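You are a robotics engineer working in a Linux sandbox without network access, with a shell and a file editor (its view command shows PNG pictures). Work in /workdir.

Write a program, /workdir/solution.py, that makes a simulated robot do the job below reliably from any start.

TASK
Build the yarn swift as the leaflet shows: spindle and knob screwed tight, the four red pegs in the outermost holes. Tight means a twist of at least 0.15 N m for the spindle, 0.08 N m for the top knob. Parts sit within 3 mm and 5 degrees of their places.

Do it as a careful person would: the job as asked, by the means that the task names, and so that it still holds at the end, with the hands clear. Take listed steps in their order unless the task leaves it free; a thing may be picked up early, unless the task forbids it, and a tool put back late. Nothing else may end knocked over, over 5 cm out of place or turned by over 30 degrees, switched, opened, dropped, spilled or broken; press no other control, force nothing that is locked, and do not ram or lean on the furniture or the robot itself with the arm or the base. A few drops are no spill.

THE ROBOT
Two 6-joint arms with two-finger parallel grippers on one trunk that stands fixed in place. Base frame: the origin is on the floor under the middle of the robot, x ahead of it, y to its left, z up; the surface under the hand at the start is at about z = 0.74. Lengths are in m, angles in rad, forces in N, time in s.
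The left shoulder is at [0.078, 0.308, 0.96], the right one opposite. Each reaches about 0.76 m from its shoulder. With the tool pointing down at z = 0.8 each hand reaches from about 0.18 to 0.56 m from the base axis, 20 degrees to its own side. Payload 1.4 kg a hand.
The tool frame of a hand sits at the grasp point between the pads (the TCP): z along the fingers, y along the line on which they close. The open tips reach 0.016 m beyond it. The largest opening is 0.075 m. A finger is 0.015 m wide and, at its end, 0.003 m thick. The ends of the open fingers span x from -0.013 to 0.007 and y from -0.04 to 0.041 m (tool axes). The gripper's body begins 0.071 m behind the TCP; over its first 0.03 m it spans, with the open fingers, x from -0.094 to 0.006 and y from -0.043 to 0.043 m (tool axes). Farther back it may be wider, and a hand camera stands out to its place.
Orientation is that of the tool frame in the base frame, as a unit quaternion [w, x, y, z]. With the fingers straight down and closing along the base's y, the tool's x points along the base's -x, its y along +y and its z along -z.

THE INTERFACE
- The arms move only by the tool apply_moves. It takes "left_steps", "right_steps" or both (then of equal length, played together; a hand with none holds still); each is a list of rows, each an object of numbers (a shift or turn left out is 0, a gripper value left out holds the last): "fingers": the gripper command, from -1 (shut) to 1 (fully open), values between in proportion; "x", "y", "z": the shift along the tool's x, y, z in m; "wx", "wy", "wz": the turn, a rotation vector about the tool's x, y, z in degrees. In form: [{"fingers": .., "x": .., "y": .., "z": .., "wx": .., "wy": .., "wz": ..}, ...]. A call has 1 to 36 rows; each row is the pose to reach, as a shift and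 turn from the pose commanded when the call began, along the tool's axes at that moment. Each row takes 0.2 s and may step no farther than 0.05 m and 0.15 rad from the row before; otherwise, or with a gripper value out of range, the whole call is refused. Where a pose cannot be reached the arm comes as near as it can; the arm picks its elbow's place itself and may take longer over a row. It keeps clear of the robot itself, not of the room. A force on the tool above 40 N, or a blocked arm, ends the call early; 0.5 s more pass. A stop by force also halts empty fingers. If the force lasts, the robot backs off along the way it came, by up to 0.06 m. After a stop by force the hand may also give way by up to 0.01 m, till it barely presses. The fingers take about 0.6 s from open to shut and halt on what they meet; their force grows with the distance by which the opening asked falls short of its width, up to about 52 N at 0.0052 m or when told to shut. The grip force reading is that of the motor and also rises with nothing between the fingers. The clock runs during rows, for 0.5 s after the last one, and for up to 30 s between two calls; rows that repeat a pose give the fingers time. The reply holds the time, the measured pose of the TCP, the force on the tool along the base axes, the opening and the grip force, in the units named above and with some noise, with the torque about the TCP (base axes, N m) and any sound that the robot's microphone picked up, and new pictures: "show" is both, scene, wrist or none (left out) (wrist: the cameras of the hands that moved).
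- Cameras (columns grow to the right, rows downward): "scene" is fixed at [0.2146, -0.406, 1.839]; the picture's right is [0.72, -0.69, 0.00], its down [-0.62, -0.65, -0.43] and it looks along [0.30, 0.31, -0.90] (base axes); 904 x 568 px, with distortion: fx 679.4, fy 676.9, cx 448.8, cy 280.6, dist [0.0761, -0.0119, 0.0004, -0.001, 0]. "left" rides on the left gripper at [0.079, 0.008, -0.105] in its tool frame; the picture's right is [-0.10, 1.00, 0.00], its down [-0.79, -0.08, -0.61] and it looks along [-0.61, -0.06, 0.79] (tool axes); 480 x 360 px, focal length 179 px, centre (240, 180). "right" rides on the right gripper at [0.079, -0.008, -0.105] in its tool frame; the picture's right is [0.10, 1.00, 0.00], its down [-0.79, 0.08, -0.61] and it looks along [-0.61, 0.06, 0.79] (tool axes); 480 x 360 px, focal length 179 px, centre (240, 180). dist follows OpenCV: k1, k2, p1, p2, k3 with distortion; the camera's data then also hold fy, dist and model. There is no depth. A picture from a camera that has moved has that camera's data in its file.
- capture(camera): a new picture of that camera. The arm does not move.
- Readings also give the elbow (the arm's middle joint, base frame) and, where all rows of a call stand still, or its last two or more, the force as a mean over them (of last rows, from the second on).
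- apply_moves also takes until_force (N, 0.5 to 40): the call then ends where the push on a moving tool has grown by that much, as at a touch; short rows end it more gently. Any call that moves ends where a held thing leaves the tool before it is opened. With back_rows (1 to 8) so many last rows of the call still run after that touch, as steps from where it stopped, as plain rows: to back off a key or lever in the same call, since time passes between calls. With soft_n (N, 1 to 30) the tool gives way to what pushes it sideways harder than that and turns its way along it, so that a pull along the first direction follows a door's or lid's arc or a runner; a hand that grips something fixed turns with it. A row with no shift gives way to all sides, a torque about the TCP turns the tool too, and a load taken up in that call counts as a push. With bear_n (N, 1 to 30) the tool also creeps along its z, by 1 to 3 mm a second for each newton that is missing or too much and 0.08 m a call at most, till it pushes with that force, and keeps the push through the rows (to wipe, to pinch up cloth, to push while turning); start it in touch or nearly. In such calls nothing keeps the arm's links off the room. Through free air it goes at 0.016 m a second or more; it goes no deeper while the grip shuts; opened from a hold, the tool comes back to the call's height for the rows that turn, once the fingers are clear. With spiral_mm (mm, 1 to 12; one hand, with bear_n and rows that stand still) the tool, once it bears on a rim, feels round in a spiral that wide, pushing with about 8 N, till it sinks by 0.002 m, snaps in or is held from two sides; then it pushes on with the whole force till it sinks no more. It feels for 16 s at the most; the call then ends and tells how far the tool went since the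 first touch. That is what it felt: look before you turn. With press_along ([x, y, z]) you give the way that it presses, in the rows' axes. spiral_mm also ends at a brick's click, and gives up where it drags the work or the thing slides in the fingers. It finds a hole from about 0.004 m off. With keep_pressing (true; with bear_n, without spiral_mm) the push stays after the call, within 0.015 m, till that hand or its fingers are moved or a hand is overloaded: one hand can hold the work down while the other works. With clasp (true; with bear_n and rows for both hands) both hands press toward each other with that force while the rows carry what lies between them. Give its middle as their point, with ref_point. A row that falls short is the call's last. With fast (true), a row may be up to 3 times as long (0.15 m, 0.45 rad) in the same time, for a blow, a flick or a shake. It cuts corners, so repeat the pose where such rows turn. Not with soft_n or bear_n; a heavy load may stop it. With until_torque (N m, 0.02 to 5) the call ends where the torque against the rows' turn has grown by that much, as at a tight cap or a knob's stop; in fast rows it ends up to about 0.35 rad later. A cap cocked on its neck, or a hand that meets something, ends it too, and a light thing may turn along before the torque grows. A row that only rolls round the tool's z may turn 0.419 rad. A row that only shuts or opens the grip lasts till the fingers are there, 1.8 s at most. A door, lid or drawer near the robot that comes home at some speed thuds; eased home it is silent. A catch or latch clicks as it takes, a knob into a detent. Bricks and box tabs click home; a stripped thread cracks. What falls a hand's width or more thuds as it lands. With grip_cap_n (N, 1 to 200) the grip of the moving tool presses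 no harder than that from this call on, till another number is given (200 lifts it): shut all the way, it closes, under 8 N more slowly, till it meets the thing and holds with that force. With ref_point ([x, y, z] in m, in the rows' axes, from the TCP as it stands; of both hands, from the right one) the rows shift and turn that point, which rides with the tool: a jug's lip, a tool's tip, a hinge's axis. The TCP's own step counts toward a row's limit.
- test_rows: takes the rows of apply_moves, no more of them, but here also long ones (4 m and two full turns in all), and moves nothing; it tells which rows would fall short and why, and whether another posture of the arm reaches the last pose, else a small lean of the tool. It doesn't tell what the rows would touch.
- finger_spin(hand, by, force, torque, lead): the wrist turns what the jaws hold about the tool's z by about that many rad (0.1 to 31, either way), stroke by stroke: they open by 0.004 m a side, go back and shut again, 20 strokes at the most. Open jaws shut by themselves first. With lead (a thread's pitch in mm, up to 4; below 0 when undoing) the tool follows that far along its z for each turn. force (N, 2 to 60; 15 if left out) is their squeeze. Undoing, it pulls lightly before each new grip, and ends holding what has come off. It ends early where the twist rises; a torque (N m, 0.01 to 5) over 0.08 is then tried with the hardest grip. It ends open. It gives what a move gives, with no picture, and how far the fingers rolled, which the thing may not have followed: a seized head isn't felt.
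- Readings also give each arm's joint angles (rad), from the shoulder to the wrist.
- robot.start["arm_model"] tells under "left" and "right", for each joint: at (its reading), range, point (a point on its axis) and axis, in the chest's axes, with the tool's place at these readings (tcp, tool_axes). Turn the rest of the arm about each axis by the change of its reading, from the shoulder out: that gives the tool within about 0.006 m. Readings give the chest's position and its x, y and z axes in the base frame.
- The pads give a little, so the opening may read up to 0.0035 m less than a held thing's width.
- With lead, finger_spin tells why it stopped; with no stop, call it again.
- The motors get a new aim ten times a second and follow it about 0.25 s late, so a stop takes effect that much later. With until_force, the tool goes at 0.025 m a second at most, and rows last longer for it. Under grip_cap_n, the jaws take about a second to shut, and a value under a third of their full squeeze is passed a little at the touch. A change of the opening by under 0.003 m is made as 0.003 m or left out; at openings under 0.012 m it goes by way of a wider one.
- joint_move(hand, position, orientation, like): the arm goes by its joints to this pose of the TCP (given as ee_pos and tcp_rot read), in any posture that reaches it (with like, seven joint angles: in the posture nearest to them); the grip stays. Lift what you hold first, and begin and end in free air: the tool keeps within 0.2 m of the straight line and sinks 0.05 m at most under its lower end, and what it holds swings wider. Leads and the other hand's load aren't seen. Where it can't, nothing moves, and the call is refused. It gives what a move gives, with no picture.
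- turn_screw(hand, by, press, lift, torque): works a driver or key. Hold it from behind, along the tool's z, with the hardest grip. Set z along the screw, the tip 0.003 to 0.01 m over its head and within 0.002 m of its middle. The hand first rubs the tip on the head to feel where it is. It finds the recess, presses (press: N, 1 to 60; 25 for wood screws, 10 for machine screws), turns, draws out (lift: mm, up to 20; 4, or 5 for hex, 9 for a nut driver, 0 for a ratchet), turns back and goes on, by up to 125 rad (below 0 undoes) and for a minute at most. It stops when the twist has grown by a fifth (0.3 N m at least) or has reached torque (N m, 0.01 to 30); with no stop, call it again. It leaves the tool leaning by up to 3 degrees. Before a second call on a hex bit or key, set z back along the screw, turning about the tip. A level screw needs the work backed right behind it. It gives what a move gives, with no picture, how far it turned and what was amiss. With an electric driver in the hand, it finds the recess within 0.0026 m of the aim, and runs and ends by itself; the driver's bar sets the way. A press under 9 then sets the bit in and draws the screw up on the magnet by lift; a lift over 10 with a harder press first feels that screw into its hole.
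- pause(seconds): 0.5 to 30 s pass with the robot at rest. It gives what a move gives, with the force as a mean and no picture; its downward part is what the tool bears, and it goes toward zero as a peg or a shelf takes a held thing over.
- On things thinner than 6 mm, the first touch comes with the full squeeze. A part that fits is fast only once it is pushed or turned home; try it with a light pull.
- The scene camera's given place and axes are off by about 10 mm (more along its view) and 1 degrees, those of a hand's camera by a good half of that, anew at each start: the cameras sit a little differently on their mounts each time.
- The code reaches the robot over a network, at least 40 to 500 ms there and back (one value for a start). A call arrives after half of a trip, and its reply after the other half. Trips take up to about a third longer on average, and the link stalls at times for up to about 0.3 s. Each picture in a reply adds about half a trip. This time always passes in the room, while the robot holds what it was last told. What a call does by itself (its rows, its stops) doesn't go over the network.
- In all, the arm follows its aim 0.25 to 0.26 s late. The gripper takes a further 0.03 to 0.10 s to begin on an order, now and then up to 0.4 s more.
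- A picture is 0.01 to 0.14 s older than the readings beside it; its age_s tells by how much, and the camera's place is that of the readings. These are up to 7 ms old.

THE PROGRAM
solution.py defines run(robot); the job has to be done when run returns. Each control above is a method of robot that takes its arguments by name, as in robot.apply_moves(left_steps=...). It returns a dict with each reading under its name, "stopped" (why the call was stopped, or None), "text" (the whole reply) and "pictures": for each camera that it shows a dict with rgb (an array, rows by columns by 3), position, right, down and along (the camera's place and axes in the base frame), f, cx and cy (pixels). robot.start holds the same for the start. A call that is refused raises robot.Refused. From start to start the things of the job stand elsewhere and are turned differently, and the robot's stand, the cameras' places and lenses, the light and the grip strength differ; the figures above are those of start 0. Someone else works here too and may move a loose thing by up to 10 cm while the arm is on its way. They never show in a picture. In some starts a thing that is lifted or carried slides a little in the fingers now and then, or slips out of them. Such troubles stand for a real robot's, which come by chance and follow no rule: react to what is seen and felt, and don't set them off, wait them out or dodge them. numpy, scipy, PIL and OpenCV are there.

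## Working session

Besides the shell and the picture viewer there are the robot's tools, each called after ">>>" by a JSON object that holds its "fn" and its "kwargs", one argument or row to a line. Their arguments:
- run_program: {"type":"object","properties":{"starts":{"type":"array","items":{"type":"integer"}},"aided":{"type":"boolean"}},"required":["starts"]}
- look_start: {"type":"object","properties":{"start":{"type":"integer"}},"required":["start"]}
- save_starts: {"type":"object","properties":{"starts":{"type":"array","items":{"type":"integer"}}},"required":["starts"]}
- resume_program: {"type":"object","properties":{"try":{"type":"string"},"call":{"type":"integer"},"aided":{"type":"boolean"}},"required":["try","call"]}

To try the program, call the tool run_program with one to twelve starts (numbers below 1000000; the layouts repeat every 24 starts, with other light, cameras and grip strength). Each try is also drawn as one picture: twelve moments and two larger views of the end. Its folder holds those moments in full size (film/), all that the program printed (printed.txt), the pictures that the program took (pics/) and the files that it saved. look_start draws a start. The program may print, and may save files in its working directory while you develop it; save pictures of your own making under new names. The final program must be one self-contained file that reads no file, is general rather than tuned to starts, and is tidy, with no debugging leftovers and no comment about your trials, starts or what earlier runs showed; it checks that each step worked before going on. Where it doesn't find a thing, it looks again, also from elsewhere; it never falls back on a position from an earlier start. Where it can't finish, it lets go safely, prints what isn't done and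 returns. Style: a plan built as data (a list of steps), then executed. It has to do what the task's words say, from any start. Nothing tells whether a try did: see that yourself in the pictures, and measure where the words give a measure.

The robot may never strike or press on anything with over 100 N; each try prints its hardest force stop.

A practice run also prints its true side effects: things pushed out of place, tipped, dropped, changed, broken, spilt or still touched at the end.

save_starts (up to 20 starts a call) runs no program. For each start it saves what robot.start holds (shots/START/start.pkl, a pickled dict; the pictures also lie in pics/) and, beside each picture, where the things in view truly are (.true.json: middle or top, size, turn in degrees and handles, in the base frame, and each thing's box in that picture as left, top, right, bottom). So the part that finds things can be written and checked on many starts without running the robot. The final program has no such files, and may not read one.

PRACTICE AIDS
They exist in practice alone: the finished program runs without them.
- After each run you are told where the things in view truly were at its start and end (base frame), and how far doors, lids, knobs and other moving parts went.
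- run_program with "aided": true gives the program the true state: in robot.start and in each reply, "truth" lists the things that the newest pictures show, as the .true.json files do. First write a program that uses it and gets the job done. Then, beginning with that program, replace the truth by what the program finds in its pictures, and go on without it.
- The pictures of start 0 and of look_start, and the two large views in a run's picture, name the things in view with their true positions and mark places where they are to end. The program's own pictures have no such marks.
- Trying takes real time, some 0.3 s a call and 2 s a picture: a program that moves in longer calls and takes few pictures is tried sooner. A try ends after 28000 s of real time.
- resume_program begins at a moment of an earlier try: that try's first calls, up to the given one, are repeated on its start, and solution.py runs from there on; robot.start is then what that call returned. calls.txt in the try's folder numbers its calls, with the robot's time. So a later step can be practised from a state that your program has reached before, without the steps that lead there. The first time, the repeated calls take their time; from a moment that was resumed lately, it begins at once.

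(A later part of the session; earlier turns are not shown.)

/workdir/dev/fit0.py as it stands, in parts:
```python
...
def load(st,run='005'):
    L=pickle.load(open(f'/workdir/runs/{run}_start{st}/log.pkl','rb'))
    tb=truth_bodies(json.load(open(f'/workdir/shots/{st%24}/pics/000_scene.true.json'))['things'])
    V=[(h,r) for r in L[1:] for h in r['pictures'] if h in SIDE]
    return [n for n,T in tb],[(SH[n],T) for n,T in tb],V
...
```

```bash
cd /workdir && cat src/c_vision.py
```

```text
# ---------------------------------------------------------------------------------------------
# Pictures
# ---------------------------------------------------------------------------------------------

RANDOM = np.random.default_rng(0)


def colour(rgb):
    """Brightness, warmth and greenness, on the scale of COLOURS."""
    red, green, blue = np.moveaxis(np.log(np.maximum(rgb, 0) + 8), -1, 0)
    return np.stack([(red + green + blue) / 3, red - blue, 1.2 * (2 * green - red - blue)], -1)


def ramp(values, low, high):
    return np.clip((values - low) / (high - low), 0, 1)


def lookup(image, pixels, method=cv2.INTER_LINEAR):
    pixels = pixels.astype(np.float32)
    return cv2.remap(image, pixels[..., 0], pixels[..., 1], method, borderMode=cv2.BORDER_REPLICATE)


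class Picture:
    def __init__(self, data):
        self.rgb = data["rgb"].astype(np.float32)
        self.light = self.rgb ** 2 / 255
        self.focal = data["f"]
        self.centre = np.array([data["cx"], data["cy"]]) - 0.5
        self.size = np.array(self.rgb.shape[1::-1])

    def project(self, points):
        return points[..., :2] / np.maximum(points[..., 2:], 1e-6) * self.focal + self.centre

    def rays(self, pixels):
        return np.c_[(pixels - self.centre) / self.focal, np.ones(len(pixels))]

    def holds(self, pixels, border=5):
        return ((pixels > border) & (pixels < self.size - 1 - border)).all(-1)

    @cached_property
    def colours(self):
        """The colour of each pixel, with the tint of the grey things taken out."""
        colours = colour(cv2.GaussianBlur(self.rgb, (0, 0), 1.0))
        tint = np.array([-0.07, 0.02])
        for _ in range(3):
            tint = np.median(colours[(abs(colours[..., 1:] - tint) < [0.3, 0.2]).all(-1)][:, 1:], 0)
        return (colours - np.r_[0, tint]).astype(np.float32)

    def likeness(self, material):
        """How much each pixel looks like the material, and whether it tells at all."""
        bright, warm, green = np.moveaxis(self.colours, -1, 0)
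        wood, tells = ramp(warm, 0.25, 0.45), np.ones_like(warm)
        if material == TABLE:
            return ramp(green, 0.12, 0.3) * (1 - wood), 1 - wood
        if material == BRASS:
            return ramp(warm, 0.4, 0.7) * ramp(green, 0.25, 0.45), tells
        if material == WHITE:
            return bright / 0.8, 1 - wood
        if material == BLACK:
            return -bright / 0.8, 1 - wood
        return wood * ramp(green, 0.6, 0.4), tells


@dataclass
class Edges:
    """Points on the predicted edges in a picture, and the real edges found across each."""
    owner: np.ndarray
    pixels: np.ndarray
    normals: np.ndarray
    slopes: np.ndarray      # how far each state of the filter shifts the point, in pixels
    noise: np.ndarray
    weight: np.ndarray
    places: np.ndarray      # half-pixel steps across the edge, refined at the real edges
    strength: np.ndarray

    def __len__(self):
        return len(self.owner)

    def __getitem__(self, chosen):
        return Edges(*(values[chosen] for values in vars(self).values()))

    def nearest(self, shift, blur):
        """The place of the best real edge near each shifted point, and how well it fits."""
        fit = self.strength * np.exp(-0.5 * ((self.places - shift[:, None]) / blur) ** 2)
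        best = np.arange(len(self)), fit.argmax(1)
        return self.places[best], fit[best]

    def confirmed(self, step):
        return self.nearest(self.slopes @ step, 0.4 + self.noise[:, None])[1] > 0.35

    def search(self, cov, start):
        """The likely change of the state that lays most points on real edges, and their number."""
        root = np.linalg.cholesky(cov + 1e-14 * np.eye(len(cov)))
        effect = self.slopes @ root
        basis = root @ np.linalg.eigh(effect.T @ effect)[1][:, -7:]
        effect, shift = self.slopes @ basis, self.slopes @ start
        span = self.places.shape[1]
        steps = (np.arange(span) - span // 2) / 2
        rows = np.arange(len(self)) * (span + 2)
        best, mean, scatter = np.zeros(7), np.zeros(7), 1.5 * np.eye(7)
        first = np.clip(np.sqrt((effect ** 2).sum(1).mean()) / 2, 0.6, 4)
        for blur in np.geomspace(first, 0.6, int(3 + 2.5 * first)):
            kernel = np.exp(-0.5 * ((steps[:, None] - steps) / blur) ** 2)
            table = np.pad(np.minimum(self.strength @ kernel, 1), ((0, 0), (1, 1))).ravel()
            trials = np.vstack([0 * best, best, RANDOM.multivariate_normal(mean, scatter, 250)])
            columns = np.clip(2 * (shift + trials @ effect.T) + span // 2 + 1.5, 0, span + 1).astype(int)
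            scores = table[rows + columns].sum(1) - 0.5 * (trials ** 2).sum(1)
            elite = trials[np.argsort(-scores)[:25]]
            scatter = 0.25 * scatter + 0.75 * (elite - mean).T @ (elite - mean) / len(elite)
            best, mean = elite[0], elite.mean(0)
        step, _ = self.solve(cov, -start, start + basis @ best)
        return step, self.nearest(self.slopes @ step, 0.25 + self.noise[:, None])[1].sum()

    def solve(self, cov, gone, step):
        """A robust Kalman update from step on, for a state that lies by gone off its prior mean."""
        for blur in (1.0, 0.7, 0.5, 0.4):
            places, fit = self.nearest(self.slopes @ step, blur + self.noise[:, None])
            weighted = self.slopes.T * (self.weight * fit)
            after = np.linalg.solve(np.eye(len(cov)) + cov @ weighted @ self.slopes, cov)
            step = after @ (weighted @ (places + self.slopes @ gone)) - gone
        return step, (after + after.T) / 2


def scan(picture, pixels, normals, materials, sides, reach):
    """Looks across predicted edges for real ones with the right change of colour."""
    steps = np.arange(-2 * reach - 5, 2 * reach + 6) / 2
    grid = pixels[:, None] + steps[:, None] * normals[:, None]
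    along = (normals[:, ::-1] * [1, -1])[:, None]
    light = sum(lookup(picture.light, grid + k * along, cv2.INTER_CUBIC) for k in (-1, 0, 1)) / 3
    pairs = (light[:, 1:] + light[:, :-1]) / 2
    rise = np.linalg.norm(pairs[:, 5:-2] - pairs[:, 2:-5], axis=2)
    before, here, after = rise[:, :-2], rise[:, 1:-1], rise[:, 2:]
    places = steps[5:-5] + np.clip((before - after) / np.minimum(before - 2 * here + after, -1e-6), -1, 1) / 4
    shades = colour(np.sqrt(255 * np.maximum(pairs, 0)))
    change = shades[:, 9:] - shades[:, :-9]
    expected = COLOURS[materials[1]] - COLOURS[materials[0]]
    expected[:, 0] -= sides[1] * 1.0 - sides[0]
    hue = (expected[:, 1:] ** 2).sum(1, keepdims=True)
    by_hue = ramp((change[..., 1:] * expected[:, None, 1:]).sum(2) / np.maximum(hue, 1e-6), 0.15, 0.4)
    by_shade = ramp(change[..., 0] * np.sign(expected[:, :1]), 0.08, 0.3)
    by_any = ramp(np.linalg.norm(change, axis=2), 0.15, 0.5)
    loose = np.isin(materials, (UNKNOWN, STEEL)).any(0)
    plain = np.isin(materials, (HOLE, GRIPPER, WHITE)).any(0) | (hue[:, 0] < 0.1)
    strength = np.select([(loose | plain & (abs(expected[:, 0]) < 0.35))[:, None], plain[:, None]],
                         [by_any, by_shade], by_hue)
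    strongest = cv2.dilate(here, np.ones((1, 9)))
    return places, strength * ((here >= before) & (here > after)) * ramp(here / (strongest + 1e-6), 0.4, 0.9)


# ---------------------------------------------------------------------------------------------
# The estimate of the world
# ---------------------------------------------------------------------------------------------

class Node:
    """A frame with a pose in its parent. Its error, a twist in its own axes, is part of the filter."""

    def __init__(self, name, parent, pose, shape=None, kind=None):
        self.name, self.parent, self.pose, self.kind = name, parent, pose, kind
        self.shape = kind.shape if kind else shape
        self.states = None
        self.stray = None       # how it may get displaced unnoticed, as a covariance
        self.known = True

    def world(self):
        return self.parent.world() @ self.pose if self.parent else self.pose

    def under(self, node):
        return self is node or self.parent is not None and self.parent.under(node)

    def motions(self):
        return adjoint(self.world())

    def correct(self, step):
        self.pose = self.pose @ nudge(step)


class Tool(Node):
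    """A tool frame at the end of joints whose readings are off by a lasting and a passing error."""
    OFFSETS = np.array([0.012, 0.01, 0.01, 0.04, 0.035, 0.035])
    WOBBLE = np.array([0.004, 0.003, 0.003, 0.005, 0.004, 0.004])

    def __init__(self, side, parent, angles):
        super().__init__(side, parent, None, PALM)
        self.angles, self.errors = angles, np.zeros(12)
        self.errors[3] = 0.05
        self.correct(0)

    def offsets(self):
        return self.errors[:6] + self.errors[6:]

    def motions(self):
        return np.tile(adjoint(self.parent.world()) @ self.screws, 2)

    def correct(self, step):
        self.errors = self.errors + step
        self.pose, self.screws = forward(self.name, self.angles + self.offsets())


@dataclass
class Sighting:
    """How many edge points of a thing a picture should show, and the share of them that it does."""
    count: int = 0
    share: float = 0.0
    strayed: bool = False


class World:
    def __init__(self):
        self.nodes, self.cov = [], np.zeros((0, 0))
        self.board = self.add(Node("board", None, flat(0.43, 0.06, 0.748), BOARD), spread(60, 100, 3, 0.1, 0.1, 2.5))
        self.table = self.add(Node("table", self.board, np.eye(4), TABLE_TOP))

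    def add(self, node, sigmas=None):
        self.nodes.append(node)
        if sigmas is not None:
            node.states = slice(len(self.cov), len(self.cov) + len(sigmas))
            self.cov = np.pad(self.cov, (0, len(sigmas)))
            self.loosen(node, sigmas)
        return node

    def bodies(self):
        return [node for node in self.nodes if node.shape and node.known]

    def jacobian(self, node):
        """The twist of a node in the base frame for each state of the filter."""
        result = np.zeros((6, len(self.cov)))
        while node:
            if node.states:
                result[:, node.states] = node.motions()
            node = node.parent
        return result

    def correct(self, step):
        for node in self.nodes:
            if node.states:
                node.correct(step[node.states])

    def widened(self, cov, node, extra):
        cov = cov.copy()
        cov[node.states, node.states] += extra
        return cov

    def loosen(self, node, sigmas):
        self.cov = self.widened(self.cov, node, np.diag(sigmas ** 2))

    def reset(self, node, parent, pose, sigmas):
        """Forgets what was known of a node and puts it somewhere anew."""
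        node.parent, node.pose, node.known = parent, pose, True
        self.cov[node.states] = self.cov[:, node.states] = 0
        self.loosen(node, sigmas)

    def reparent(self, node, parent):
        """Lets a node move with another parent from now on."""
        change = np.eye(len(self.cov))
        change[node.states] = adjoint(inv(node.world())) @ (self.jacobian(node) - self.jacobian(parent))
        self.cov = change @ self.cov @ change.T
        node.parent, node.pose = parent, inv(parent.world()) @ node.world()

    def relative(self, node, other, axes):
        """The twist of node against other, in the frame axes, for each state of the filter."""
        return adjoint(inv(axes)) @ (self.jacobian(node) - self.jacobian(other))

    def inform(self, slopes, misses, sigmas):
        """A Kalman update with something that is known apart from the pictures."""
        gain = np.linalg.solve(slopes @ self.cov @ slopes.T + np.diag(np.square(sigmas)), slopes @ self.cov).T
        self.correct(gain @ misses)
        self.cov = self.cov - gain @ slopes @ self.cov

    def move(self, tool, angles):
        """Takes new joint readings; the passing errors change the more, the farther the arm went."""
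        passing = slice(tool.states.start + 6, tool.states.stop)
        kept = np.exp(-abs(angles - tool.angles).max() / 0.25)
        self.cov[passing] *= kept
        self.cov[:, passing] *= kept
        self.cov[passing, passing] += np.diag(tool.WOBBLE ** 2 * (1.2 - kept ** 2))
        tool.angles = angles
        tool.correct(np.r_[np.zeros(6), (kept - 1) * tool.errors[6:]])

    def cast(self, view, rays, bodies):
        """What the rays of a camera at view meet first: depth, material, normal and the node's number."""
        depth, material = np.full(len(rays), np.inf), np.zeros(len(rays), int)
        normal, owner = np.zeros(rays.shape), np.full(len(rays), -1)
        for node in bodies:
            pose = node.world()
            seen = inv(view) @ pose
            corners = apply(seen, node.shape.corners)
            bounds = corners[:, :2] / np.maximum(corners[:, 2:], 1e-4)
            near = np.flatnonzero(((rays[:, :2] >= bounds.min(0)) & (rays[:, :2] <= bounds.max(0))).all(1))
            if len(near) and corners[:, 2].max() > 0:
                found = node.shape.cast(inv(seen)[:3, 3], rays[near] @ seen[:3, :3])
                first = found[0] < depth[near]
                hit = near[first]
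                depth[hit], material[hit], owner[hit] = found[0][first], found[1][first], self.nodes.index(node)
                normal[hit] = found[2][first] @ pose[:3, :3].T
        return depth, material, normal, owner

    def outlines(self, picture, view, nodes):
        """Evenly spaced points on the edges of the nodes that fall into the picture."""
        rows = [np.zeros((0, 7))]
        for node in nodes:
            seen = inv(view) @ node.world()
            points, steps, lines = node.shape.edges(inv(seen)[:3, 3])
            points = apply(seen, points)
            pixels = picture.project(points)
            steps = picture.project(points + steps @ seen[:3, :3].T) - pixels
            spacing = 1.5 if node.kind and node.kind.round else 6 if node is self.board else 3
            passed = np.cumsum(np.minimum(np.linalg.norm(steps, axis=1) / spacing, 1)).astype(int)
            kept = (np.diff(passed, prepend=0) > 0) & picture.holds(pixels) & (points[:, 2] > 0.02)
            number = self.nodes.index(node)
            rows.append(np.c_[points, unit(steps[:, ::-1]) * [-1, 1], 0 * lines + number, lines + 1000 * number][kept])
        rows = np.vstack(rows)
        return rows[:, :3], rows[:, 3:5], rows[:, 5].astype(int), rows[:, 6].astype(int)

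    def edges(self, picture, camera, nodes, reach=10):
        """The edges of the nodes that the camera should see, matched with the picture."""
        view = camera.world()
        points, normals, owner, lines = self.outlines(picture, view, nodes)
        pixels = picture.project(points)
        rays = picture.rays(np.vstack([pixels + k * normals for k in (-2.6, -0.5, 0, 0.5, 2.6)]))
        depth, material, facing, met = (values.reshape(5, len(points), *values.shape[1:])
                                        for values in self.cast(view, rays, self.bodies()))
        own = met == owner
        alike = (material[:, None] == material) & ((facing[:, None] * facing).sum(-1) > 0.5 * np.isfinite(depth) - 0.01)
        crowded = ~(alike[0, 1] & alike[3, 4])
        border = material[1] != material[3]
        kept = (depth[2] > points[:, 2] - MM) & own[[1, 3]].any(0) & ~alike[1, 3] & (border | ~crowded)
        kept &= (own | (depth > points[:, 2] - 0.005)).all(0) & (material[0] != material[4]) | kept & ~border & own.all(0)
        if not kept.any():
            return Edges(owner[kept], *np.zeros((2, 0, 2)), np.zeros((0, len(self.cov))), *np.zeros((2, 0)),
                         *np.zeros((2, 0, 1)))
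        points, pixels, normals, owner, lines = (values[kept] for values in (points, pixels, normals, owner, lines))
        material, sides = material[[0, 4]][:, kept], (facing[[0, 4], :, 2] < 0.6)[:, kept]
        grounded = (sides & own[[0, 4]][:, kept] & (depth[[4, 0]] < depth[2] + 0.008)[:, kept]).any(0) & border[kept]
        noise = np.where(crowded[kept] | grounded | (material == STEEL).any(0), 0.55, 0.25)
        noise[owner == self.nodes.index(self.board)] = 0.6
        _, line, counts = np.unique(lines, return_inverse=True, return_counts=True)
        pull = np.c_[normals, -(normals * points[:, :2]).sum(1) / points[:, 2]] * picture.focal / points[:, 2:]
        pull, slopes = np.c_[pull, np.cross(points, pull)], np.zeros((len(points), len(self.cov)))
        for number in np.unique(owner):
            slopes[owner == number] = pull[owner == number] @ self.relative(self.nodes[number], camera, view)
        return Edges(owner, pixels, normals, slopes, noise, 1 / (noise ** 2 * (1 + 0.12 * counts[line])),
                     *scan(picture, pixels, normals, material, sides, reach))

    def observe(self, picture, camera, focus=()):
        """Corrects the estimate with a picture, and tells how well each part in it was seen."""
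        nodes = [self.board] + [node for node in self.bodies() if node.kind]
        edges = self.edges(picture, camera, nodes)
        prior, strayed = self.cov, set()
        step = still = np.zeros(len(prior))

        def members(node):
            inner = [other for other in focus if other.under(node) and other is not node]
            return np.isin(edges.owner, [number for number, other in enumerate(self.nodes)
                                         if other.under(node) and not any(map(other.under, inner))])

        used = members(self.board)
        if used.any():
            step, _ = edges[used].search(prior, step)
        step, cov = edges[used].solve(prior, still, step)
        for node in list(focus) + [node for node in nodes if node.stray is not None and node not in focus]:
            chosen = members(node)
            part = edges[chosen]
            if len(part) < 10 or node not in focus and (len(part) < 30 or part.confirmed(step).mean() > 0.6):
                continue
            step, score = part.search(cov, step)
            if node.stray is not None:
                wider, better = part.search(self.widened(cov, node, node.stray), step)
                if better > score + 3 + 0.1 * len(part) and part.confirmed(wider).mean() > 0.5:
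                    prior, step = self.widened(prior, node, node.stray), wider
                    strayed.add(node)
            used |= chosen
            step, cov = edges[used].solve(prior, still, step)
        self.correct(step)
        if len(edges) and abs(edges.slopes @ step).max() > 1:
            edges = self.edges(picture, camera, nodes, reach=3)
            step, cov = edges.solve(prior, step, still)
            self.correct(step)
        self.cov = cov
        confirmed = edges.confirmed(step) if len(edges) else edges.noise
        shown = {node: confirmed[edges.owner == self.nodes.index(node)] for node in nodes}
        return {node: Sighting(len(hits), hits.mean(), node in strayed) for node, hits in shown.items() if len(hits)}

    def adjust(self, picture, camera, nodes, cov, reaches):
        """Fits the edges of some nodes alone, from afar; returns the covariance after it."""
        gone = step = np.zeros(len(cov))
        for reach in reaches:
            edges = self.edges(picture, camera, nodes, reach)
            if len(edges) < 10:
                return cov, Sighting()
            step = edges.search(cov * (reach / reaches[0]) ** 2, 0 * step)[0] if reach > 3 else 0 * step
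            step, after = edges.solve(cov, gone, step)
            self.correct(step)
            gone = gone + step
        return after, Sighting(len(edges), edges.confirmed(step).mean())

    def register(self, picture, camera):
        """Lays the board's outline on the border between the felt and the table, from any first guess."""
        view = camera.world()
        pixels = RANDOM.uniform(0, picture.size - 1, (4000, 2))
        green, tells = (lookup(image, pixels[None])[0] for image in picture.likeness(TABLE))
        rays = picture.rays(pixels)
        free = np.isinf(self.cast(view, rays, [node for node in self.bodies() if not node.under(self.board)])[0])
        kept = free & (tells > 0.9) & (rays @ view[2, :3] < -0.45)
        rays, green = rays[kept], green[kept]
        slopes = self.relative(camera, self.board, view)
        prior = slopes @ self.cov @ slopes.T
        mean, scatter, seen = np.zeros(6), prior, inv(self.board.world()) @ view
        for soft in np.geomspace(0.02, 0.002, 16):
            trials = RANDOM.multivariate_normal(mean, scatter, 300)
            eyes = apply(seen, trials[:, :3])[:, :, None]
            aims = seen[:3, :3] @ Rotation.from_rotvec(trials[:, 3:]).as_matrix() @ rays.T
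            spots = eyes - aims * eyes[:, 2:] / np.minimum(aims[:, 2:], -0.05)
            beyond = np.maximum(abs(spots[:, 0]) - BOARD_X, abs(spots[:, 1]) - BOARD_Y)
            inside = ramp(beyond, soft, -soft)
            scores = (inside * (0.5 - 2 * green) - (1 - inside) * (1 - green) * ramp(beyond, 0.04, 0.025)).sum(1)
            elite = trials[np.argsort((trials @ np.linalg.inv(prior) * trials).sum(1) - scores)[:30]]
            scatter = 0.3 * scatter + 0.7 * (elite - mean).T @ (elite - mean) / len(elite)
            mean = elite.mean(0)
        cov = self.cov
        self.inform(slopes, mean, spread(5, 5, 5, 0.8, 0.8, 0.8))
        self.cov, seen = self.adjust(picture, camera, [self.board], self.cov, (8, 3))
        return seen

    def lying(self, kind, x, y, yaw=0.0):
        """The pose of a thing that rests at this place on the board, or on the table beside it."""
        beside = abs(x) > BOARD_X or abs(y) > BOARD_Y
        return flat(x, y, -BOARD_THICKNESS if beside else kind.rest * MM, yaw)

    def candidates(self, picture, camera, node, centre, radius):
        """Places on the board where a patch of the node's colour and size shows, the best first."""
        kind, cell = node.kind, 3 * MM
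        xs, ys = np.arange(-0.26, 0.3, cell), np.arange(-0.56, 0.5, cell)
        grid = np.stack(np.meshgrid(xs, ys, [(kind.level + kind.rest) * MM], indexing="ij"), -1)[:, :, 0]
        pixels = picture.project(apply(inv(camera.world()) @ self.board.world(), grid))
        shown = picture.holds(pixels, 1)
        others = [other for other in self.bodies() if other not in (node, self.board, self.table)]
        shown[shown] = np.isinf(self.cast(camera.world(), picture.rays(pixels[shown]), others)[0])
        like, tells = (lookup(image, pixels) for image in picture.likeness(kind.material))
        tells = tells * shown
        half = int(kind.length * MM / 2 / cell) + 7
        u, v = np.mgrid[-half:half + 1, -half:half + 1] * cell / MM
        best, turn = np.zeros(shown.shape), np.zeros(shown.shape)
        for yaw in [0] if kind.round else np.arange(0, np.pi, 10 / kind.length):
            along, across = u * np.cos(yaw) + v * np.sin(yaw), v * np.cos(yaw) - u * np.sin(yaw)
            beyond = (np.hypot(u, v) - kind.width / 2 if kind.round
                      else np.maximum(abs(along) - kind.length / 2, abs(across) - kind.width / 2))
            kernels = [(mask / mask.sum()).astype(np.float32) for mask in (beyond < -1, (beyond > 3) & (beyond < 14))]
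            (inner, inner_seen), (outer, outer_seen) = (
                [cv2.filter2D(image, -1, kernel, borderType=cv2.BORDER_CONSTANT) for image in (like * tells, tells)]
                for kernel in kernels)
            score = inner / np.maximum(inner_seen, 0.01) - outer / np.maximum(outer_seen, 0.01)
            score *= ramp(np.minimum(inner_seen, 1.5 * outer_seen), 0.3, 0.7)
            turn[score > best], best = yaw, np.maximum(best, score)
        best[np.hypot(grid[..., 0] - centre[0], grid[..., 1] - centre[1]) > radius] = 0
        peaks = np.argwhere((best > 0.25) & (best == cv2.dilate(best, np.ones((11, 11)))))
        peaks = sorted(map(tuple, peaks), key=lambda peak: -best[peak])[:5]
        return [self.lying(kind, *grid[peak][:2], turn[peak]) for peak in peaks]

    def try_at(self, picture, camera, node, parent, pose, sigmas):
        """Fits one node near a pose without changing the estimate; returns the fitted pose and its sighting."""
        before = node.parent, node.pose, node.known
        node.parent, node.pose, node.known = parent, pose, True
        _, seen = self.adjust(picture, camera, [node], self.widened(0 * self.cov, node, np.diag(sigmas ** 2)), (10, 5, 3))
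        pose = node.pose
        node.parent, node.pose, node.known = before
        return pose, seen
```

View /workdir/start0/pics/000_scene.png

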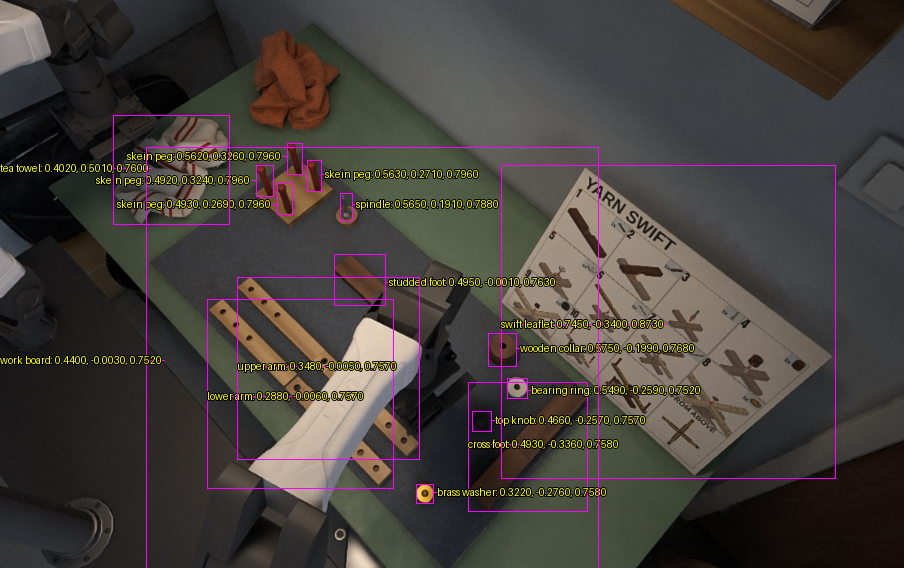

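```bash
cd /workdir && cat solution.py && cat dev/base.py dev/viz.py dev/truth.py tmp/t1.py && ls tmp runs && python -c "
import json;d=json.load(open('shots/0/pics/000_scene.true.json'));print(json.dumps(d)[:3000])"
```

```text
import sys; sys.path.insert(0,'/workdir/dev')
from base import *
def run(robot):
    LOG=[];rng=np.random.default_rng(1);out=[]
    D=np.array([3,11,7,5,6,5.5])*1e-3
    for h,p0,o in (('left',[.46,.02,.86],(-40,20)),('right',[.42,-.05,.82],(45,15))):
        A=Arm(robot,h,LOG);R=ori(*o);r=A.sync(np.array(p0)+[0,0,.03],R)
        lead=np.zeros(6)
        for k in range(24):
            mode=k//8
            tgt=np.array(p0)+rng.uniform(-1,1,3)*[.004,.004,.008];qt=ik(h,tgt,R)
            for it in range(3):
                q=ik(h,*pose(r,h));dq=qt-q;qc0=ik(h,A.p,A.R)
                if mode==0: lead=np.where(abs(dq)>.0007,D*np.sign(dq),lead*.5);qc=qt+lead
                elif mode==1:
                    lag=qc0-q;same=np.sign(lag)==np.sign(dq)
                    qc=qt+np.where(abs(dq)>.0007,np.where(same&(it>0),lag,D*np.sign(dq)),lag*.5)
                else: qc=qt+np.where(abs(dq)>.0007,.7*D*np.sign(dq),0)
                n=4
                r=A.path([fk(h,qc0+(qc-qc0)*min(1,(i+1)/n)) for i in range(n+1)])
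                out.append((h,mode,it,q,qt,qc0,qc,ik(h,*pose(r,h)),pose(r,h)[0]-tgt))
        A.sync([.3,.3*SIDE[h],.97],ori(0,10))
    pickle.dump(out,open('out.pkl','wb'))
    for h in SIDE:
      for mode in range(3):
        print(h,mode,[np.sqrt(np.mean([o[-1]**2 for o in out if o[:3]==(h,mode,it)],0)).round(4)*1e3 for it in range(3)])
import numpy as np, pickle, time
from scipy.spatial.transform import Rotation as Rot
np.set_printoptions(precision=4,suppress=True,linewidth=200)
SIDE={'left':1,'right':-1}
def rot(v): return Rot.from_rotvec(v).as_matrix()
def rx(a): c,s=np.cos(a),np.sin(a); return np.array([[1,0,0],[0,c,-s],[0,s,c]])
def ry(a): c,s=np.cos(a),np.sin(a); return np.array([[c,0,s],[0,1,0],[-s,0,c]])
def rz(a): c,s=np.cos(a),np.sin(a); return np.array([[c,-s,0],[s,c,0],[0,0,1]])
DOWN=np.diag([-1.,1,-1])
def ori(yaw=0,lean=0,roll=0): return rz(np.radians(yaw))@ry(-np.radians(lean))@rx(np.radians(roll))@DOWN
def fk(h,q,full=False):
    o=np.array([0.06,0.3*SIDE[h],0.96]); R=rz(q[0]); P=[o];A=[R[:,2]]
    p=o+R@[0.02,0,0];P.append(p);A.append(R[:,1]);R=R@ry(q[1])
    p=p+R@[0,0,0.264];P.append(p);A.append(R[:,1]);R=R@ry(q[2]-np.pi/2)
    p=p+R@[0.245,0,0.06];P.append(p);A.append(R[:,1]);R=R@ry(q[3]-np.pi/2)
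    p=p+R@[0,0,-0.074];P.append(p);A.append(R[:,0]);R=R@rx(q[4])
    P.append(p);A.append(R[:,2]);R=R@rz(q[5])
    p=p+R@[-0.044,0,-0.1663]
    return (p,R@DOWN,np.array(P),np.array(A)) if full else (p,R@DOWN)
def ik(h,p,R):
    w=p-0.044*R[:,0]-0.1663*R[:,2]-[0.06,0.3*SIDE[h],0.96]
    q0=np.arctan2(w[1],w[0]); M=rz(-q0)@R@DOWN
    pitch=np.arctan2(M[0,2],M[2,2]); q4=-np.arcsin(M[1,2]); q5=np.arctan2(M[1,0],M[1,1])
    r=np.hypot(w[0],w[1])-0.02+0.074*np.sin(pitch); z=w[2]+0.074*np.cos(pitch)
    a,b=0.264,np.hypot(0.245,0.06); d=np.hypot(r,z); c=(d*d-a*a-b*b)/(2*a*b)
    if abs(c)>1: return None
    e=np.arccos(c); q1=np.arctan2(r,z)-np.arctan2(b*np.sin(e),a+b*c); q2=e+np.arctan2(0.06,0.245)
    return np.array([q0,q1,q2,pitch+np.pi-q1-q2,q4,q5])
LO=np.array([-2.5,-1.53,0.30,-1.53,-1.5,-2.05]);HI=np.array([2.5,2.05,3.05,1.535,1.5,2.05])
def margin(h,p,R):
    q=ik(h,p,R)
    return -1 if q is None else min((q-LO).min(),(HI-q).min())
def qread(r,h):
    q=np.array(r[h+'_joint angles'])[[0,1,3,4,5,6]]
    q[4]-=np.pi/2
    return q*([-1,1,1,1,1,1] if h=='left' else [1,1,1,1,-1,-1])
def pose(r,h):
    q=r[h+'_tcp_rot']; return np.array(r[h+'_ee_pos']),Rot.from_quat(list(q[1:])+[q[0]]).as_matrix()
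class Arm:
    def __init__(s,robot,h,log):
        s.robot=robot;s.h=h;s.p,s.R=pose(robot.start,h);s.log=log
    def sync(s,p,R):
        q=Rot.from_matrix(R).as_quat()
        r=s.robot.joint_move(hand=s.h,position=[float(x) for x in p],orientation=[float(x) for x in (q[3],*q[:3])])
        s.p,s.R=np.array(p),R; s.log.append(dict(r,cmd=(s.h,s.p,R))); return r
    def path(s,poses,fingers=None,show='none',**kw):
        rows=[]
        for p,R in poses:
            a=s.R.T@(p-s.p); b=np.degrees(Rot.from_matrix(s.R.T@R).as_rotvec())
            row={k:float(v) for k,v in zip(['x','y','z','wx','wy','wz'],[*a,*b])}
            if fingers is not None: row['fingers']=fingers
            rows.append(row)
        r=s.robot.apply_moves(**{s.h+'_steps':rows},show=show,**kw)
        s.p,s.R=poses[-1]
        s.log.append(dict(r,cmd=(s.h,s.p,s.R)))
        ex=[l for l in r['text'].split('\n') if not (':' in l and l.split(':')[0] in r)]
        if ex or r['stopped']: print(len(s.log),r['stopped'],ex)
        return r
    def go(s,p,R=None,step=0.03,hold=0,**kw):
        R=s.R if R is None else R
        p=np.array(p,float); w=Rot.from_matrix(s.R.T@R).as_rotvec()
        n=max(1,int(np.ceil(max(np.linalg.norm(p-s.p)/step,np.linalg.norm(w)/0.13))))
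        return s.path([(s.p+(p-s.p)*i/n,s.R@rot(w*i/n)) for i in list(range(1,n+1))+[n]*hold],**kw)
import cv2,numpy as np
def draw(world,picture,camera,s=2,gain=1.5,nodes=None,box=None):
    im=cv2.convertScaleAbs(cv2.resize(picture.rgb[...,::-1],None,fx=s,fy=s,interpolation=cv2.INTER_CUBIC),alpha=gain)
    e=world.edges(picture,camera,nodes or [world.board]+[n for n in world.bodies() if n.kind],3)
    if len(e):
      ok=e.confirmed(np.zeros(len(world.cov)))
      for p,o,n in zip(np.round((e.pixels+.5)*s-.5).astype(int),ok,e.noise):
        im[p[1]:p[1]+1+(s>3),p[0]:p[0]+1+(s>3)]=((0,255,0) if n<.4 else (255,255,0)) if o else (255,0,255)
    return im if box is None else im[box[1]*s:box[3]*s,box[0]*s:box[2]*s]
def sheet(ims,fn,cols=2):
    ims=list(ims)
    while len(ims)%cols: ims.append(ims[0]*0)
    cv2.imwrite(fn,np.vstack([np.hstack(ims[i:i+cols]) for i in range(0,len(ims),cols)]))
import json,glob,numpy as np
def truth(s):
    d={}
    for f in sorted(glob.glob(f'/workdir/shots/{s%24}/pics/*.true.json')):
        for t in json.load(open(f))['things']:
            d[t['name'] if t['name']!='skein peg' else ('peg',*t['centre'][:2])]=t
    return d
if __name__=='__main__':
  for s in range(24):
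    d=truth(s);u=d['upper arm'];f=d['studded foot'];b=d.get('work board',{'centre':[f['centre'][0]-.055,f['centre'][1]],'yaw':None})
    c=np.array(b['centre'][:2]);R=lambda k:(np.array(d[k]['centre'][:2])-c).round(3).tolist() if k in d else None
    print(s,c,b['yaw'],'foot',R('studded foot'),f['yaw'],'up',R('upper arm'),u['yaw'],'knob',R('top knob'),'wash',R('brass washer'),'towel',R('tea towel'), *([R('wooden collar'),R('bearing ring'),R('cross foot'),R('lower arm')] if s>20 else []))
import sys,pickle,time; sys.path.insert(0,'/workdir/dev')
from swift import *
from viz import *
from truth import truth
np.set_printoptions(precision=3,suppress=True,linewidth=200)
def rpose(r,h):
    q=r[h+'_tcp_rot'];return frame(r[h+'_ee_pos'],Rotation.from_quat([*q[1:],q[0]]).as_matrix())
ims=[];G=[]
for s in range(24):
    r=pickle.load(open(f'shots/{s}/start.pkl','rb'));W=World();t0=time.time();out=[]
    for h in ('right','left'):
        P=r['pictures'][h];pic=Picture(P)
        stand=W.add(Node('stand',None,flat(0.011,0,-.004)),spread(10,5,4,.4,.4,.1))
        tool=W.add(Tool(h,stand,backward(h,rpose(r,h))),np.r_[Tool.OFFSETS,Tool.WOBBLE])
        M=inv(rpose(r,h))@frame(P['position'],np.c_[P['right'],P['down'],P['along']])
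        cam=W.add(Node('cam',tool,M,CAMERA),spread(6,6,6,.4,.4,.4))
        F=[W.add(Node('f',tool,flat(y=k*r[h+'_gripper_width']/2),FINGERS[k])) for k in(1,-1)]
        W.cov,seen=W.adjust(pic,cam,F,W.cov,(24,12,5,3))
        G.append(np.r_[M[:3,3],cam.pose[:3,3]]*[1,SIDES[h],1,1,SIDES[h],1]*1e3)
        sb=W.register(pic,cam) if h=='right' else seen
        out+=[f'{h[0]} fing {seen.count} {seen.share:.2f} {G[-1][3:].round(1)} board {sb.count} {sb.share:.2f}']
        if h=='right' and s%2==1: ims.append(draw(W,pic,cam,1,nodes=F+[W.board]))
    f=truth(s)['studded foot']
    print(s,*out,(W.board.pose[:2,3]-f['centre'][:2]+[.055,0]),round(yaw_of(W.board.pose)/DEG-f['yaw']-90,1),round(time.time()-t0,1))
G=np.array(G);print(G.mean(0),G.std(0),np.corrcoef(G.T)[:3,3:])
sheet(ims,'tmp/w.png',3)
runs:
003_start19
004_start0
005_start1
005_start8
005_start9
006_start8
007_start8
008_start8
008_start9

tmp:
a.py
all0.png
all1.png
b.py
crop.py
errfit.py
errfit2.py
fing.pkl
fing2.pkl
finger.py
finger2.py
kin.py
leaf.png
means.pkl
poses1.pkl
poses8.pkl
poses9.pkl
s1.png
s2.png
sheet.py
t1.py
t2.py
t3.py
w.png
{"time_s": 0.0, "things": [{"name": "studded foot", "centre": [0.495, -0.001, 0.763], "size": [0.24, 0.04, 0.031], "yaw": -89.0, "tilt": 0, "foot_top_z": [0.748, 0.779], "box": [334, 254, 385, 305]}, {"name": "cross foot", "centre": [0.493, -0.336, 0.758], "size": [0.24, 0.04, 0.02], "yaw": 1.0, "tilt": 0, "foot_top_z": [0.748, 0.768], "box": [468, 382, 587, 511]}, {"name": "wooden collar", "centre": [0.575, -0.199, 0.768], "size": [0.044, 0.044, 0.04], "yaw": -89.0, "tilt": 0, "foot_top_z": [0.748, 0.788], "box": [488, 333, 516, 366]}, {"name": "bearing ring", "centre": [0.549, -0.259, 0.752], "size": [0.034, 0.034, 0.008], "yaw": 30.0, "tilt": 0, "foot_top_z": [0.748, 0.756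], "box": [507, 378, 527, 398]}, {"name": "lower arm", "centre": [0.288, -0.006, 0.757], "size": [0.42, 0.028, 0.018], "yaw": -89.0, "tilt": 0, "foot_top_z": [0.748, 0.766], "box": [207, 299, 393, 488]}, {"name": "upper arm", "centre": [0.348, -0.005, 0.757], "size": [0.42, 0.028, 0.018], "yaw": -89.0, "tilt": 0, "foot_top_z": [0.748, 0.766], "box": [237, 277, 419, 459]}, {"name": "brass washer", "centre": [0.322, -0.276, 0.758], "size": [0.027, 0.027, 0.003], "yaw": -89.0, "tilt": 0, "foot_top_z": [0.757, 0.76], "box": [416, 484, 433, 503]}, {"name": "skein peg", "centre": [0.562, 0.326, 0.796], "size": [0.014, 0.014, 0.096], "yaw": -89.0, "tilt": 0, "foot_top_z": [0.748, 0.844], "box": [287, 143, 302, 174]}, {"name": "skein peg", "centre": [0.492, 0.324, 0.796], "size": [0.014, 0.014, 0.096], "yaw": -89.0, "tilt": 0, "foot_top_z": [0.748, 0.844], "box": [256, 165, 273, 196]}, {"name": "skein peg", "centre": [0.563, 0.271, 0.796], "size": [0.014, 0.014, 0.096], "yaw": -89.0, "tilt": 0, "foot_top_z": [0.748, 0.844], "box": [307, 160, 321, 191]}, {"name": "skein peg", "centre": [0.493, 0.269, 0.796], "size": [0.014, 0.014, 0.096], "yaw": -89.0, "tilt": 0, "foot_top_z": [0.748, 0.844], "box": [277, 183, 292, 214]}, {"name": "spindle", "centre": [0.565, 0.191, 0.788], "size": [0.02, 0.02, 0.08], "yaw": -89.0, "tilt": 0, "foot_top_z": [0.748, 0.828], "box": [340, 193, 352, 220]}, {"name": "top knob", "centre": [0.466, -0.257, 0.757], "size": [0.03, 0.03, 0.019], "yaw": -89.0, "tilt": 0, "foot_top_z": [0.748, 0.767], "box": [472, 411, 491, 431]}, {"name": "tea towel", "centre": [0.402, 0.501, 0.76], "corners": [[0.481, 0.608, 0.742], [0.291, 0.536, 0.744], [0.348, 0.399, 0.752], [0.508, 0.473, 0.767]], "top_z": 0.797, "own_corners": [[0.445, 0.488, 0.741], [0.481, 0.608, 0.742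], [0.404, 0.588, 0.742], [0.287, 0.444, 0.741]], "lies_open": 0.24, "box": [113, 115, 229, 224]}, {"name": "work board", "centre": [0.44, -0.003, 0.752], "size": [0.74, 0.36, 0.025], "yaw": -89.0, "tilt": 0, "foot_top_z": [0.74, 0.765], "box": [146, 147, 598, 573]}, {"name": "swift leaflet", "centre": [0.745, -0.34, 0.873], "size": [0.42, 0.193, 0.265], "yaw": -90.0, "tilt": 0, "foot_top_z": [0.74, 1.005], "box": [501, 165, 835, 478]}]}
```

View /workdir/tmp/leaf.png

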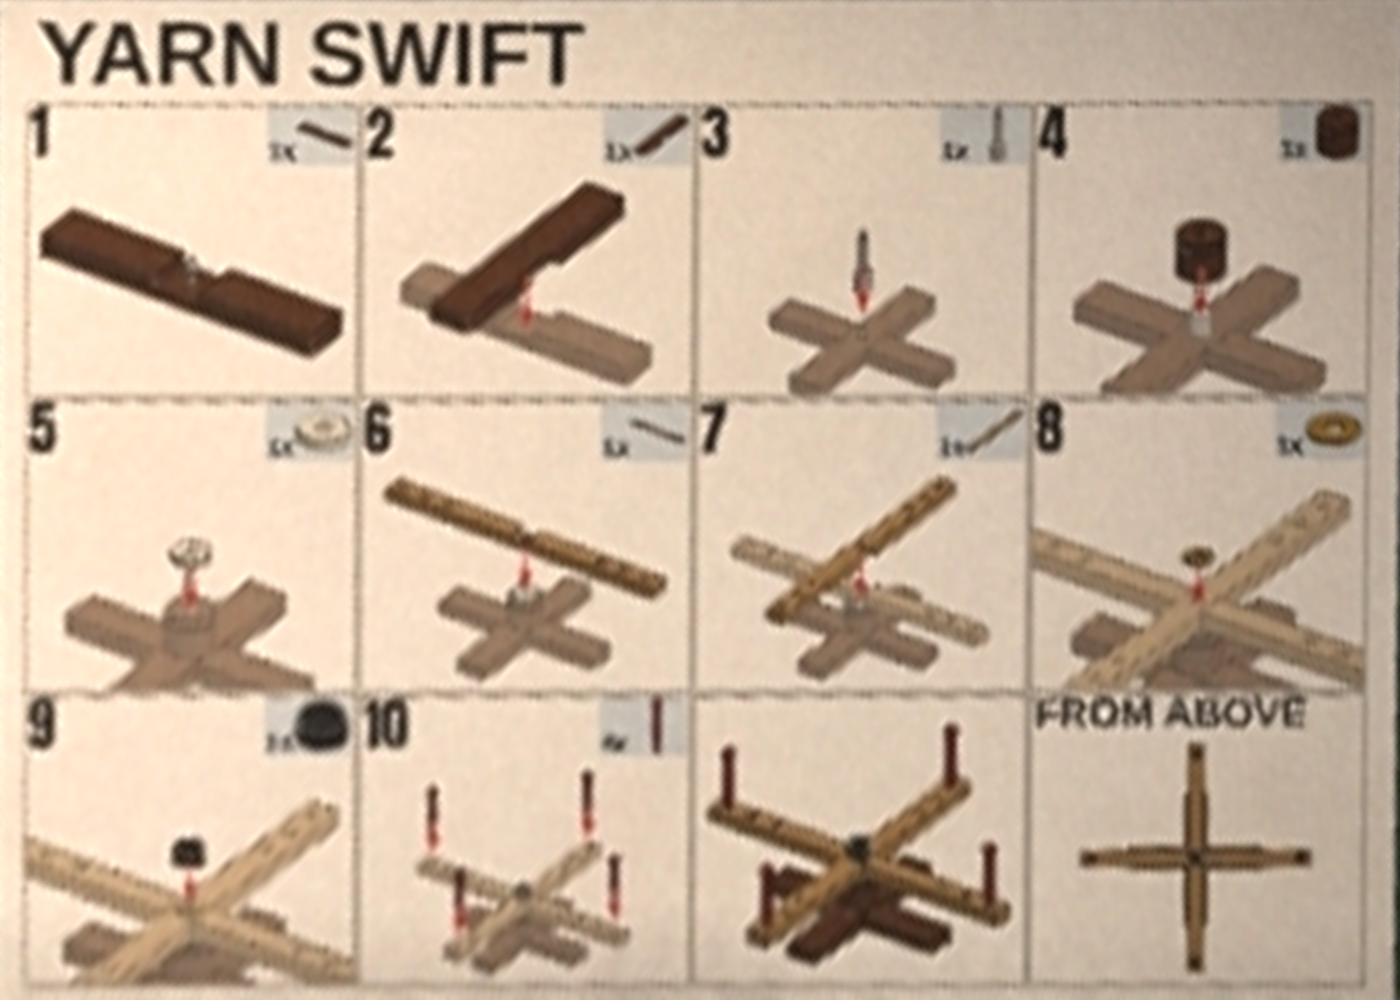

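```bash
cd /workdir && cat runs/008_start8/calls.txt | head -8; python - <<'E'
import pickle
L=pickle.load(open('runs/007_start8/log.pkl','rb'))
print(len(L));r=L[1]
for k,v in r.items():
    if k!='pictures': print(k,':',v)
r=pickle.load(open('shots/0/start.pkl','rb'))
print(r.keys())
E
```

```text
1 1.5 s joint_move
2 3.2 s apply_moves
3 4.9 s apply_moves
4 6.6 s apply_moves
5 8.3 s apply_moves
6 10.0 s apply_moves
7 11.7 s apply_moves
8 13.4 s apply_moves
45
stopped : None
text : time: 1.1
left_ee_pos: [0.2869, 0.423, 0.9677]
left_tcp_rot: [-0.003, -0.001, 1.0, 0.007]
left_force: [0.0, 0.9, 0.7]
left_wrist_torque: [-0.03, 0.02, 0.05]
left_gripper_width: 0.0749
left_gripper_force: 0.0
left_joint angles: [-0.419, 0.096, 0.0, 1.775, 1.269, 1.585, -0.417]
left_elbow: [0.1022, 0.3179, 1.2228]
right_ee_pos: [0.3314, -0.2009, 0.9298]
right_tcp_rot: [0.165, -0.253, 0.952, 0.044]
right_force: [3.4, 0.8, 1.7]
right_wrist_torque: [-0.04, 0.08, -0.09]
right_gripper_width: 0.0749
right_gripper_force: 0.2
right_joint angles: [0.34, -0.063, 0.0, 2.082, 0.784, 1.511, -0.168]
right_elbow: [0.0629, -0.299, 1.2229]
chest position: [0.0001, -0.0002, 0.9599]
chest axes: [[1.0, 0.0, 0.0], [0.0, 1.0, 0.0], [0.0, 0.0, 1.0]]
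time : 1.1
left_ee_pos : [0.2869, 0.423, 0.9677]
left_tcp_rot : [-0.003, -0.001, 1.0, 0.007]
left_force : [0.0, 0.9, 0.7]
left_wrist_torque : [-0.03, 0.02, 0.05]
left_gripper_width : 0.0749
left_gripper_force : 0.0
left_joint angles : [-0.419, 0.096, 0.0, 1.775, 1.269, 1.585, -0.417]
left_elbow : [0.1022, 0.3179, 1.2228]
right_ee_pos : [0.3314, -0.2009, 0.9298]
right_tcp_rot : [0.165, -0.253, 0.952, 0.044]
right_force : [3.4, 0.8, 1.7]
right_wrist_torque : [-0.04, 0.08, -0.09]
right_gripper_width : 0.0749
right_gripper_force : 0.2
right_joint angles : [0.34, -0.063, 0.0, 2.082, 0.784, 1.511, -0.168]
right_elbow : [0.0629, -0.299, 1.2229]
chest position : [0.0001, -0.0002, 0.9599]
chest axes : [[1.0, 0.0, 0.0], [0.0, 1.0, 0.0], [0.0, 0.0, 1.0]]
truth : [{'name': 'studded foot', 'centre': [0.485, 0.0, 0.763], 'size': [0.24, 0.04, 0.031], 'yaw': -90.0, 'tilt': 0, 'foot_top_z': [0.748, 0.779]}, {'name': 'cross foot', 'centre': [0.475, -0.335, 0.758], 'size': [0.24, 0.04, 0.02], 'yaw': 0.0, 'tilt': 0, 'foot_top_z': [0.748, 0.768]}, {'name': 'wooden collar', 'centre': [0.555, -0.152, 0.768], 'size': [0.044, 0.044, 0.04], 'yaw': -46.0, 'tilt': 0, 'foot_top_z': [0.748, 0.788]}, {'name': 'bearing ring', 'centre': [0.55, -0.265, 0.752], 'size': [0.034, 0.034, 0.008], 'yaw': -90.0, 'tilt': 0, 'foot_top_z': [0.748, 0.756]}, {'name': 'lower arm', 'centre': [0.278, 0.0, 0.757], 'size': [0.42, 0.028, 0.018], 'yaw': -90.0, 'tilt': 0, 'foot_top_z': [0.748, 0.766]}, {'name': 'upper arm', 'centre': [0.338, 0.0, 0.757], 'size': [0.42, 0.028, 0.018], 'yaw': -90.0, 'tilt': 0, 'foot_top_z': [0.748, 0.766]}, {'name': 'brass washer', 'centre': [0.305, -0.27, 0.758], 'size': [0.027, 0.027, 0.003], 'yaw': -90.0, 'tilt': 0, 'foot_top_z': [0.757, 0.76]}, {'name': 'skein peg', 'centre': [0.56, 0.325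, 0.796], 'size': [0.014, 0.014, 0.096], 'yaw': -90.0, 'tilt': 0, 'foot_top_z': [0.748, 0.844]}, {'name': 'skein peg', 'centre': [0.49, 0.325, 0.796], 'size': [0.014, 0.014, 0.096], 'yaw': -90.0, 'tilt': 0, 'foot_top_z': [0.748, 0.844]}, {'name': 'skein peg', 'centre': [0.56, 0.27, 0.796], 'size': [0.014, 0.014, 0.096], 'yaw': -90.0, 'tilt': 0, 'foot_top_z': [0.748, 0.844]}, {'name': 'skein peg', 'centre': [0.49, 0.27, 0.796], 'size': [0.014, 0.014, 0.096], 'yaw': -90.0, 'tilt': 0, 'foot_top_z': [0.748, 0.844]}, {'name': 'spindle', 'centre': [0.56, 0.19, 0.788], 'size': [0.02, 0.02, 0.08], 'yaw': -90.0, 'tilt': 0, 'foot_top_z': [0.748, 0.828]}, {'name': 'top knob', 'centre': [0.45, -0.255, 0.757], 'size': [0.03, 0.03, 0.019], 'yaw': -90.0, 'tilt': 0, 'foot_top_z': [0.748, 0.767]}, {'name': 'tea towel', 'centre': [0.402, 0.501, 0.76], 'corners': [[0.481, 0.608, 0.742], [0.291, 0.536, 0.744], [0.348, 0.399, 0.752], [0.508, 0.473, 0.767]], 'top_z': 0.797, 'own_corners': [[0.445, 0.488, 0.741], [0.481, 0.608, 0.742], [0.404, 0.588, 0.742], [0.287, 0.444, 0.741]], 'lies_open': 0.24}, {'name': 'work board', 'centre': [0.43, 0.0, 0.752], 'size': [0.74, 0.36, 0.025], 'yaw': -90.0, 'tilt': 0, 'foot_top_z': [0.74, 0.765]}, {'name': 'swift leaflet', 'centre': [0.737, -0.325, 0.873], 'size': [0.42, 0.193, 0.265], 'yaw': -90.0, 'tilt': 0, 'foot_top_z': [0.74, 1.005]}]
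cmd : ('right', array([ 0.33, -0.2 ,  0.93]), array([[-0.81379768, -0.5       ,  0.29619813],
       [-0.46984631,  0.8660254 ,  0.17101007],
       [-0.34202014,  0.        , -0.93969262]]))
dict_keys(['stopped', 'text', 'time', 'left_ee_pos', 'left_tcp_rot', 'left_force', 'left_wrist_torque', 'left_gripper_width', 'left_gripper_force', 'left_joint angles', 'left_elbow', 'right_ee_pos', 'right_tcp_rot', 'right_force', 'right_wrist_torque', 'right_gripper_width', 'right_gripper_force', 'right_joint angles', 'right_elbow', 'chest position', 'chest axes', 'pictures', 'arm_model'])
```

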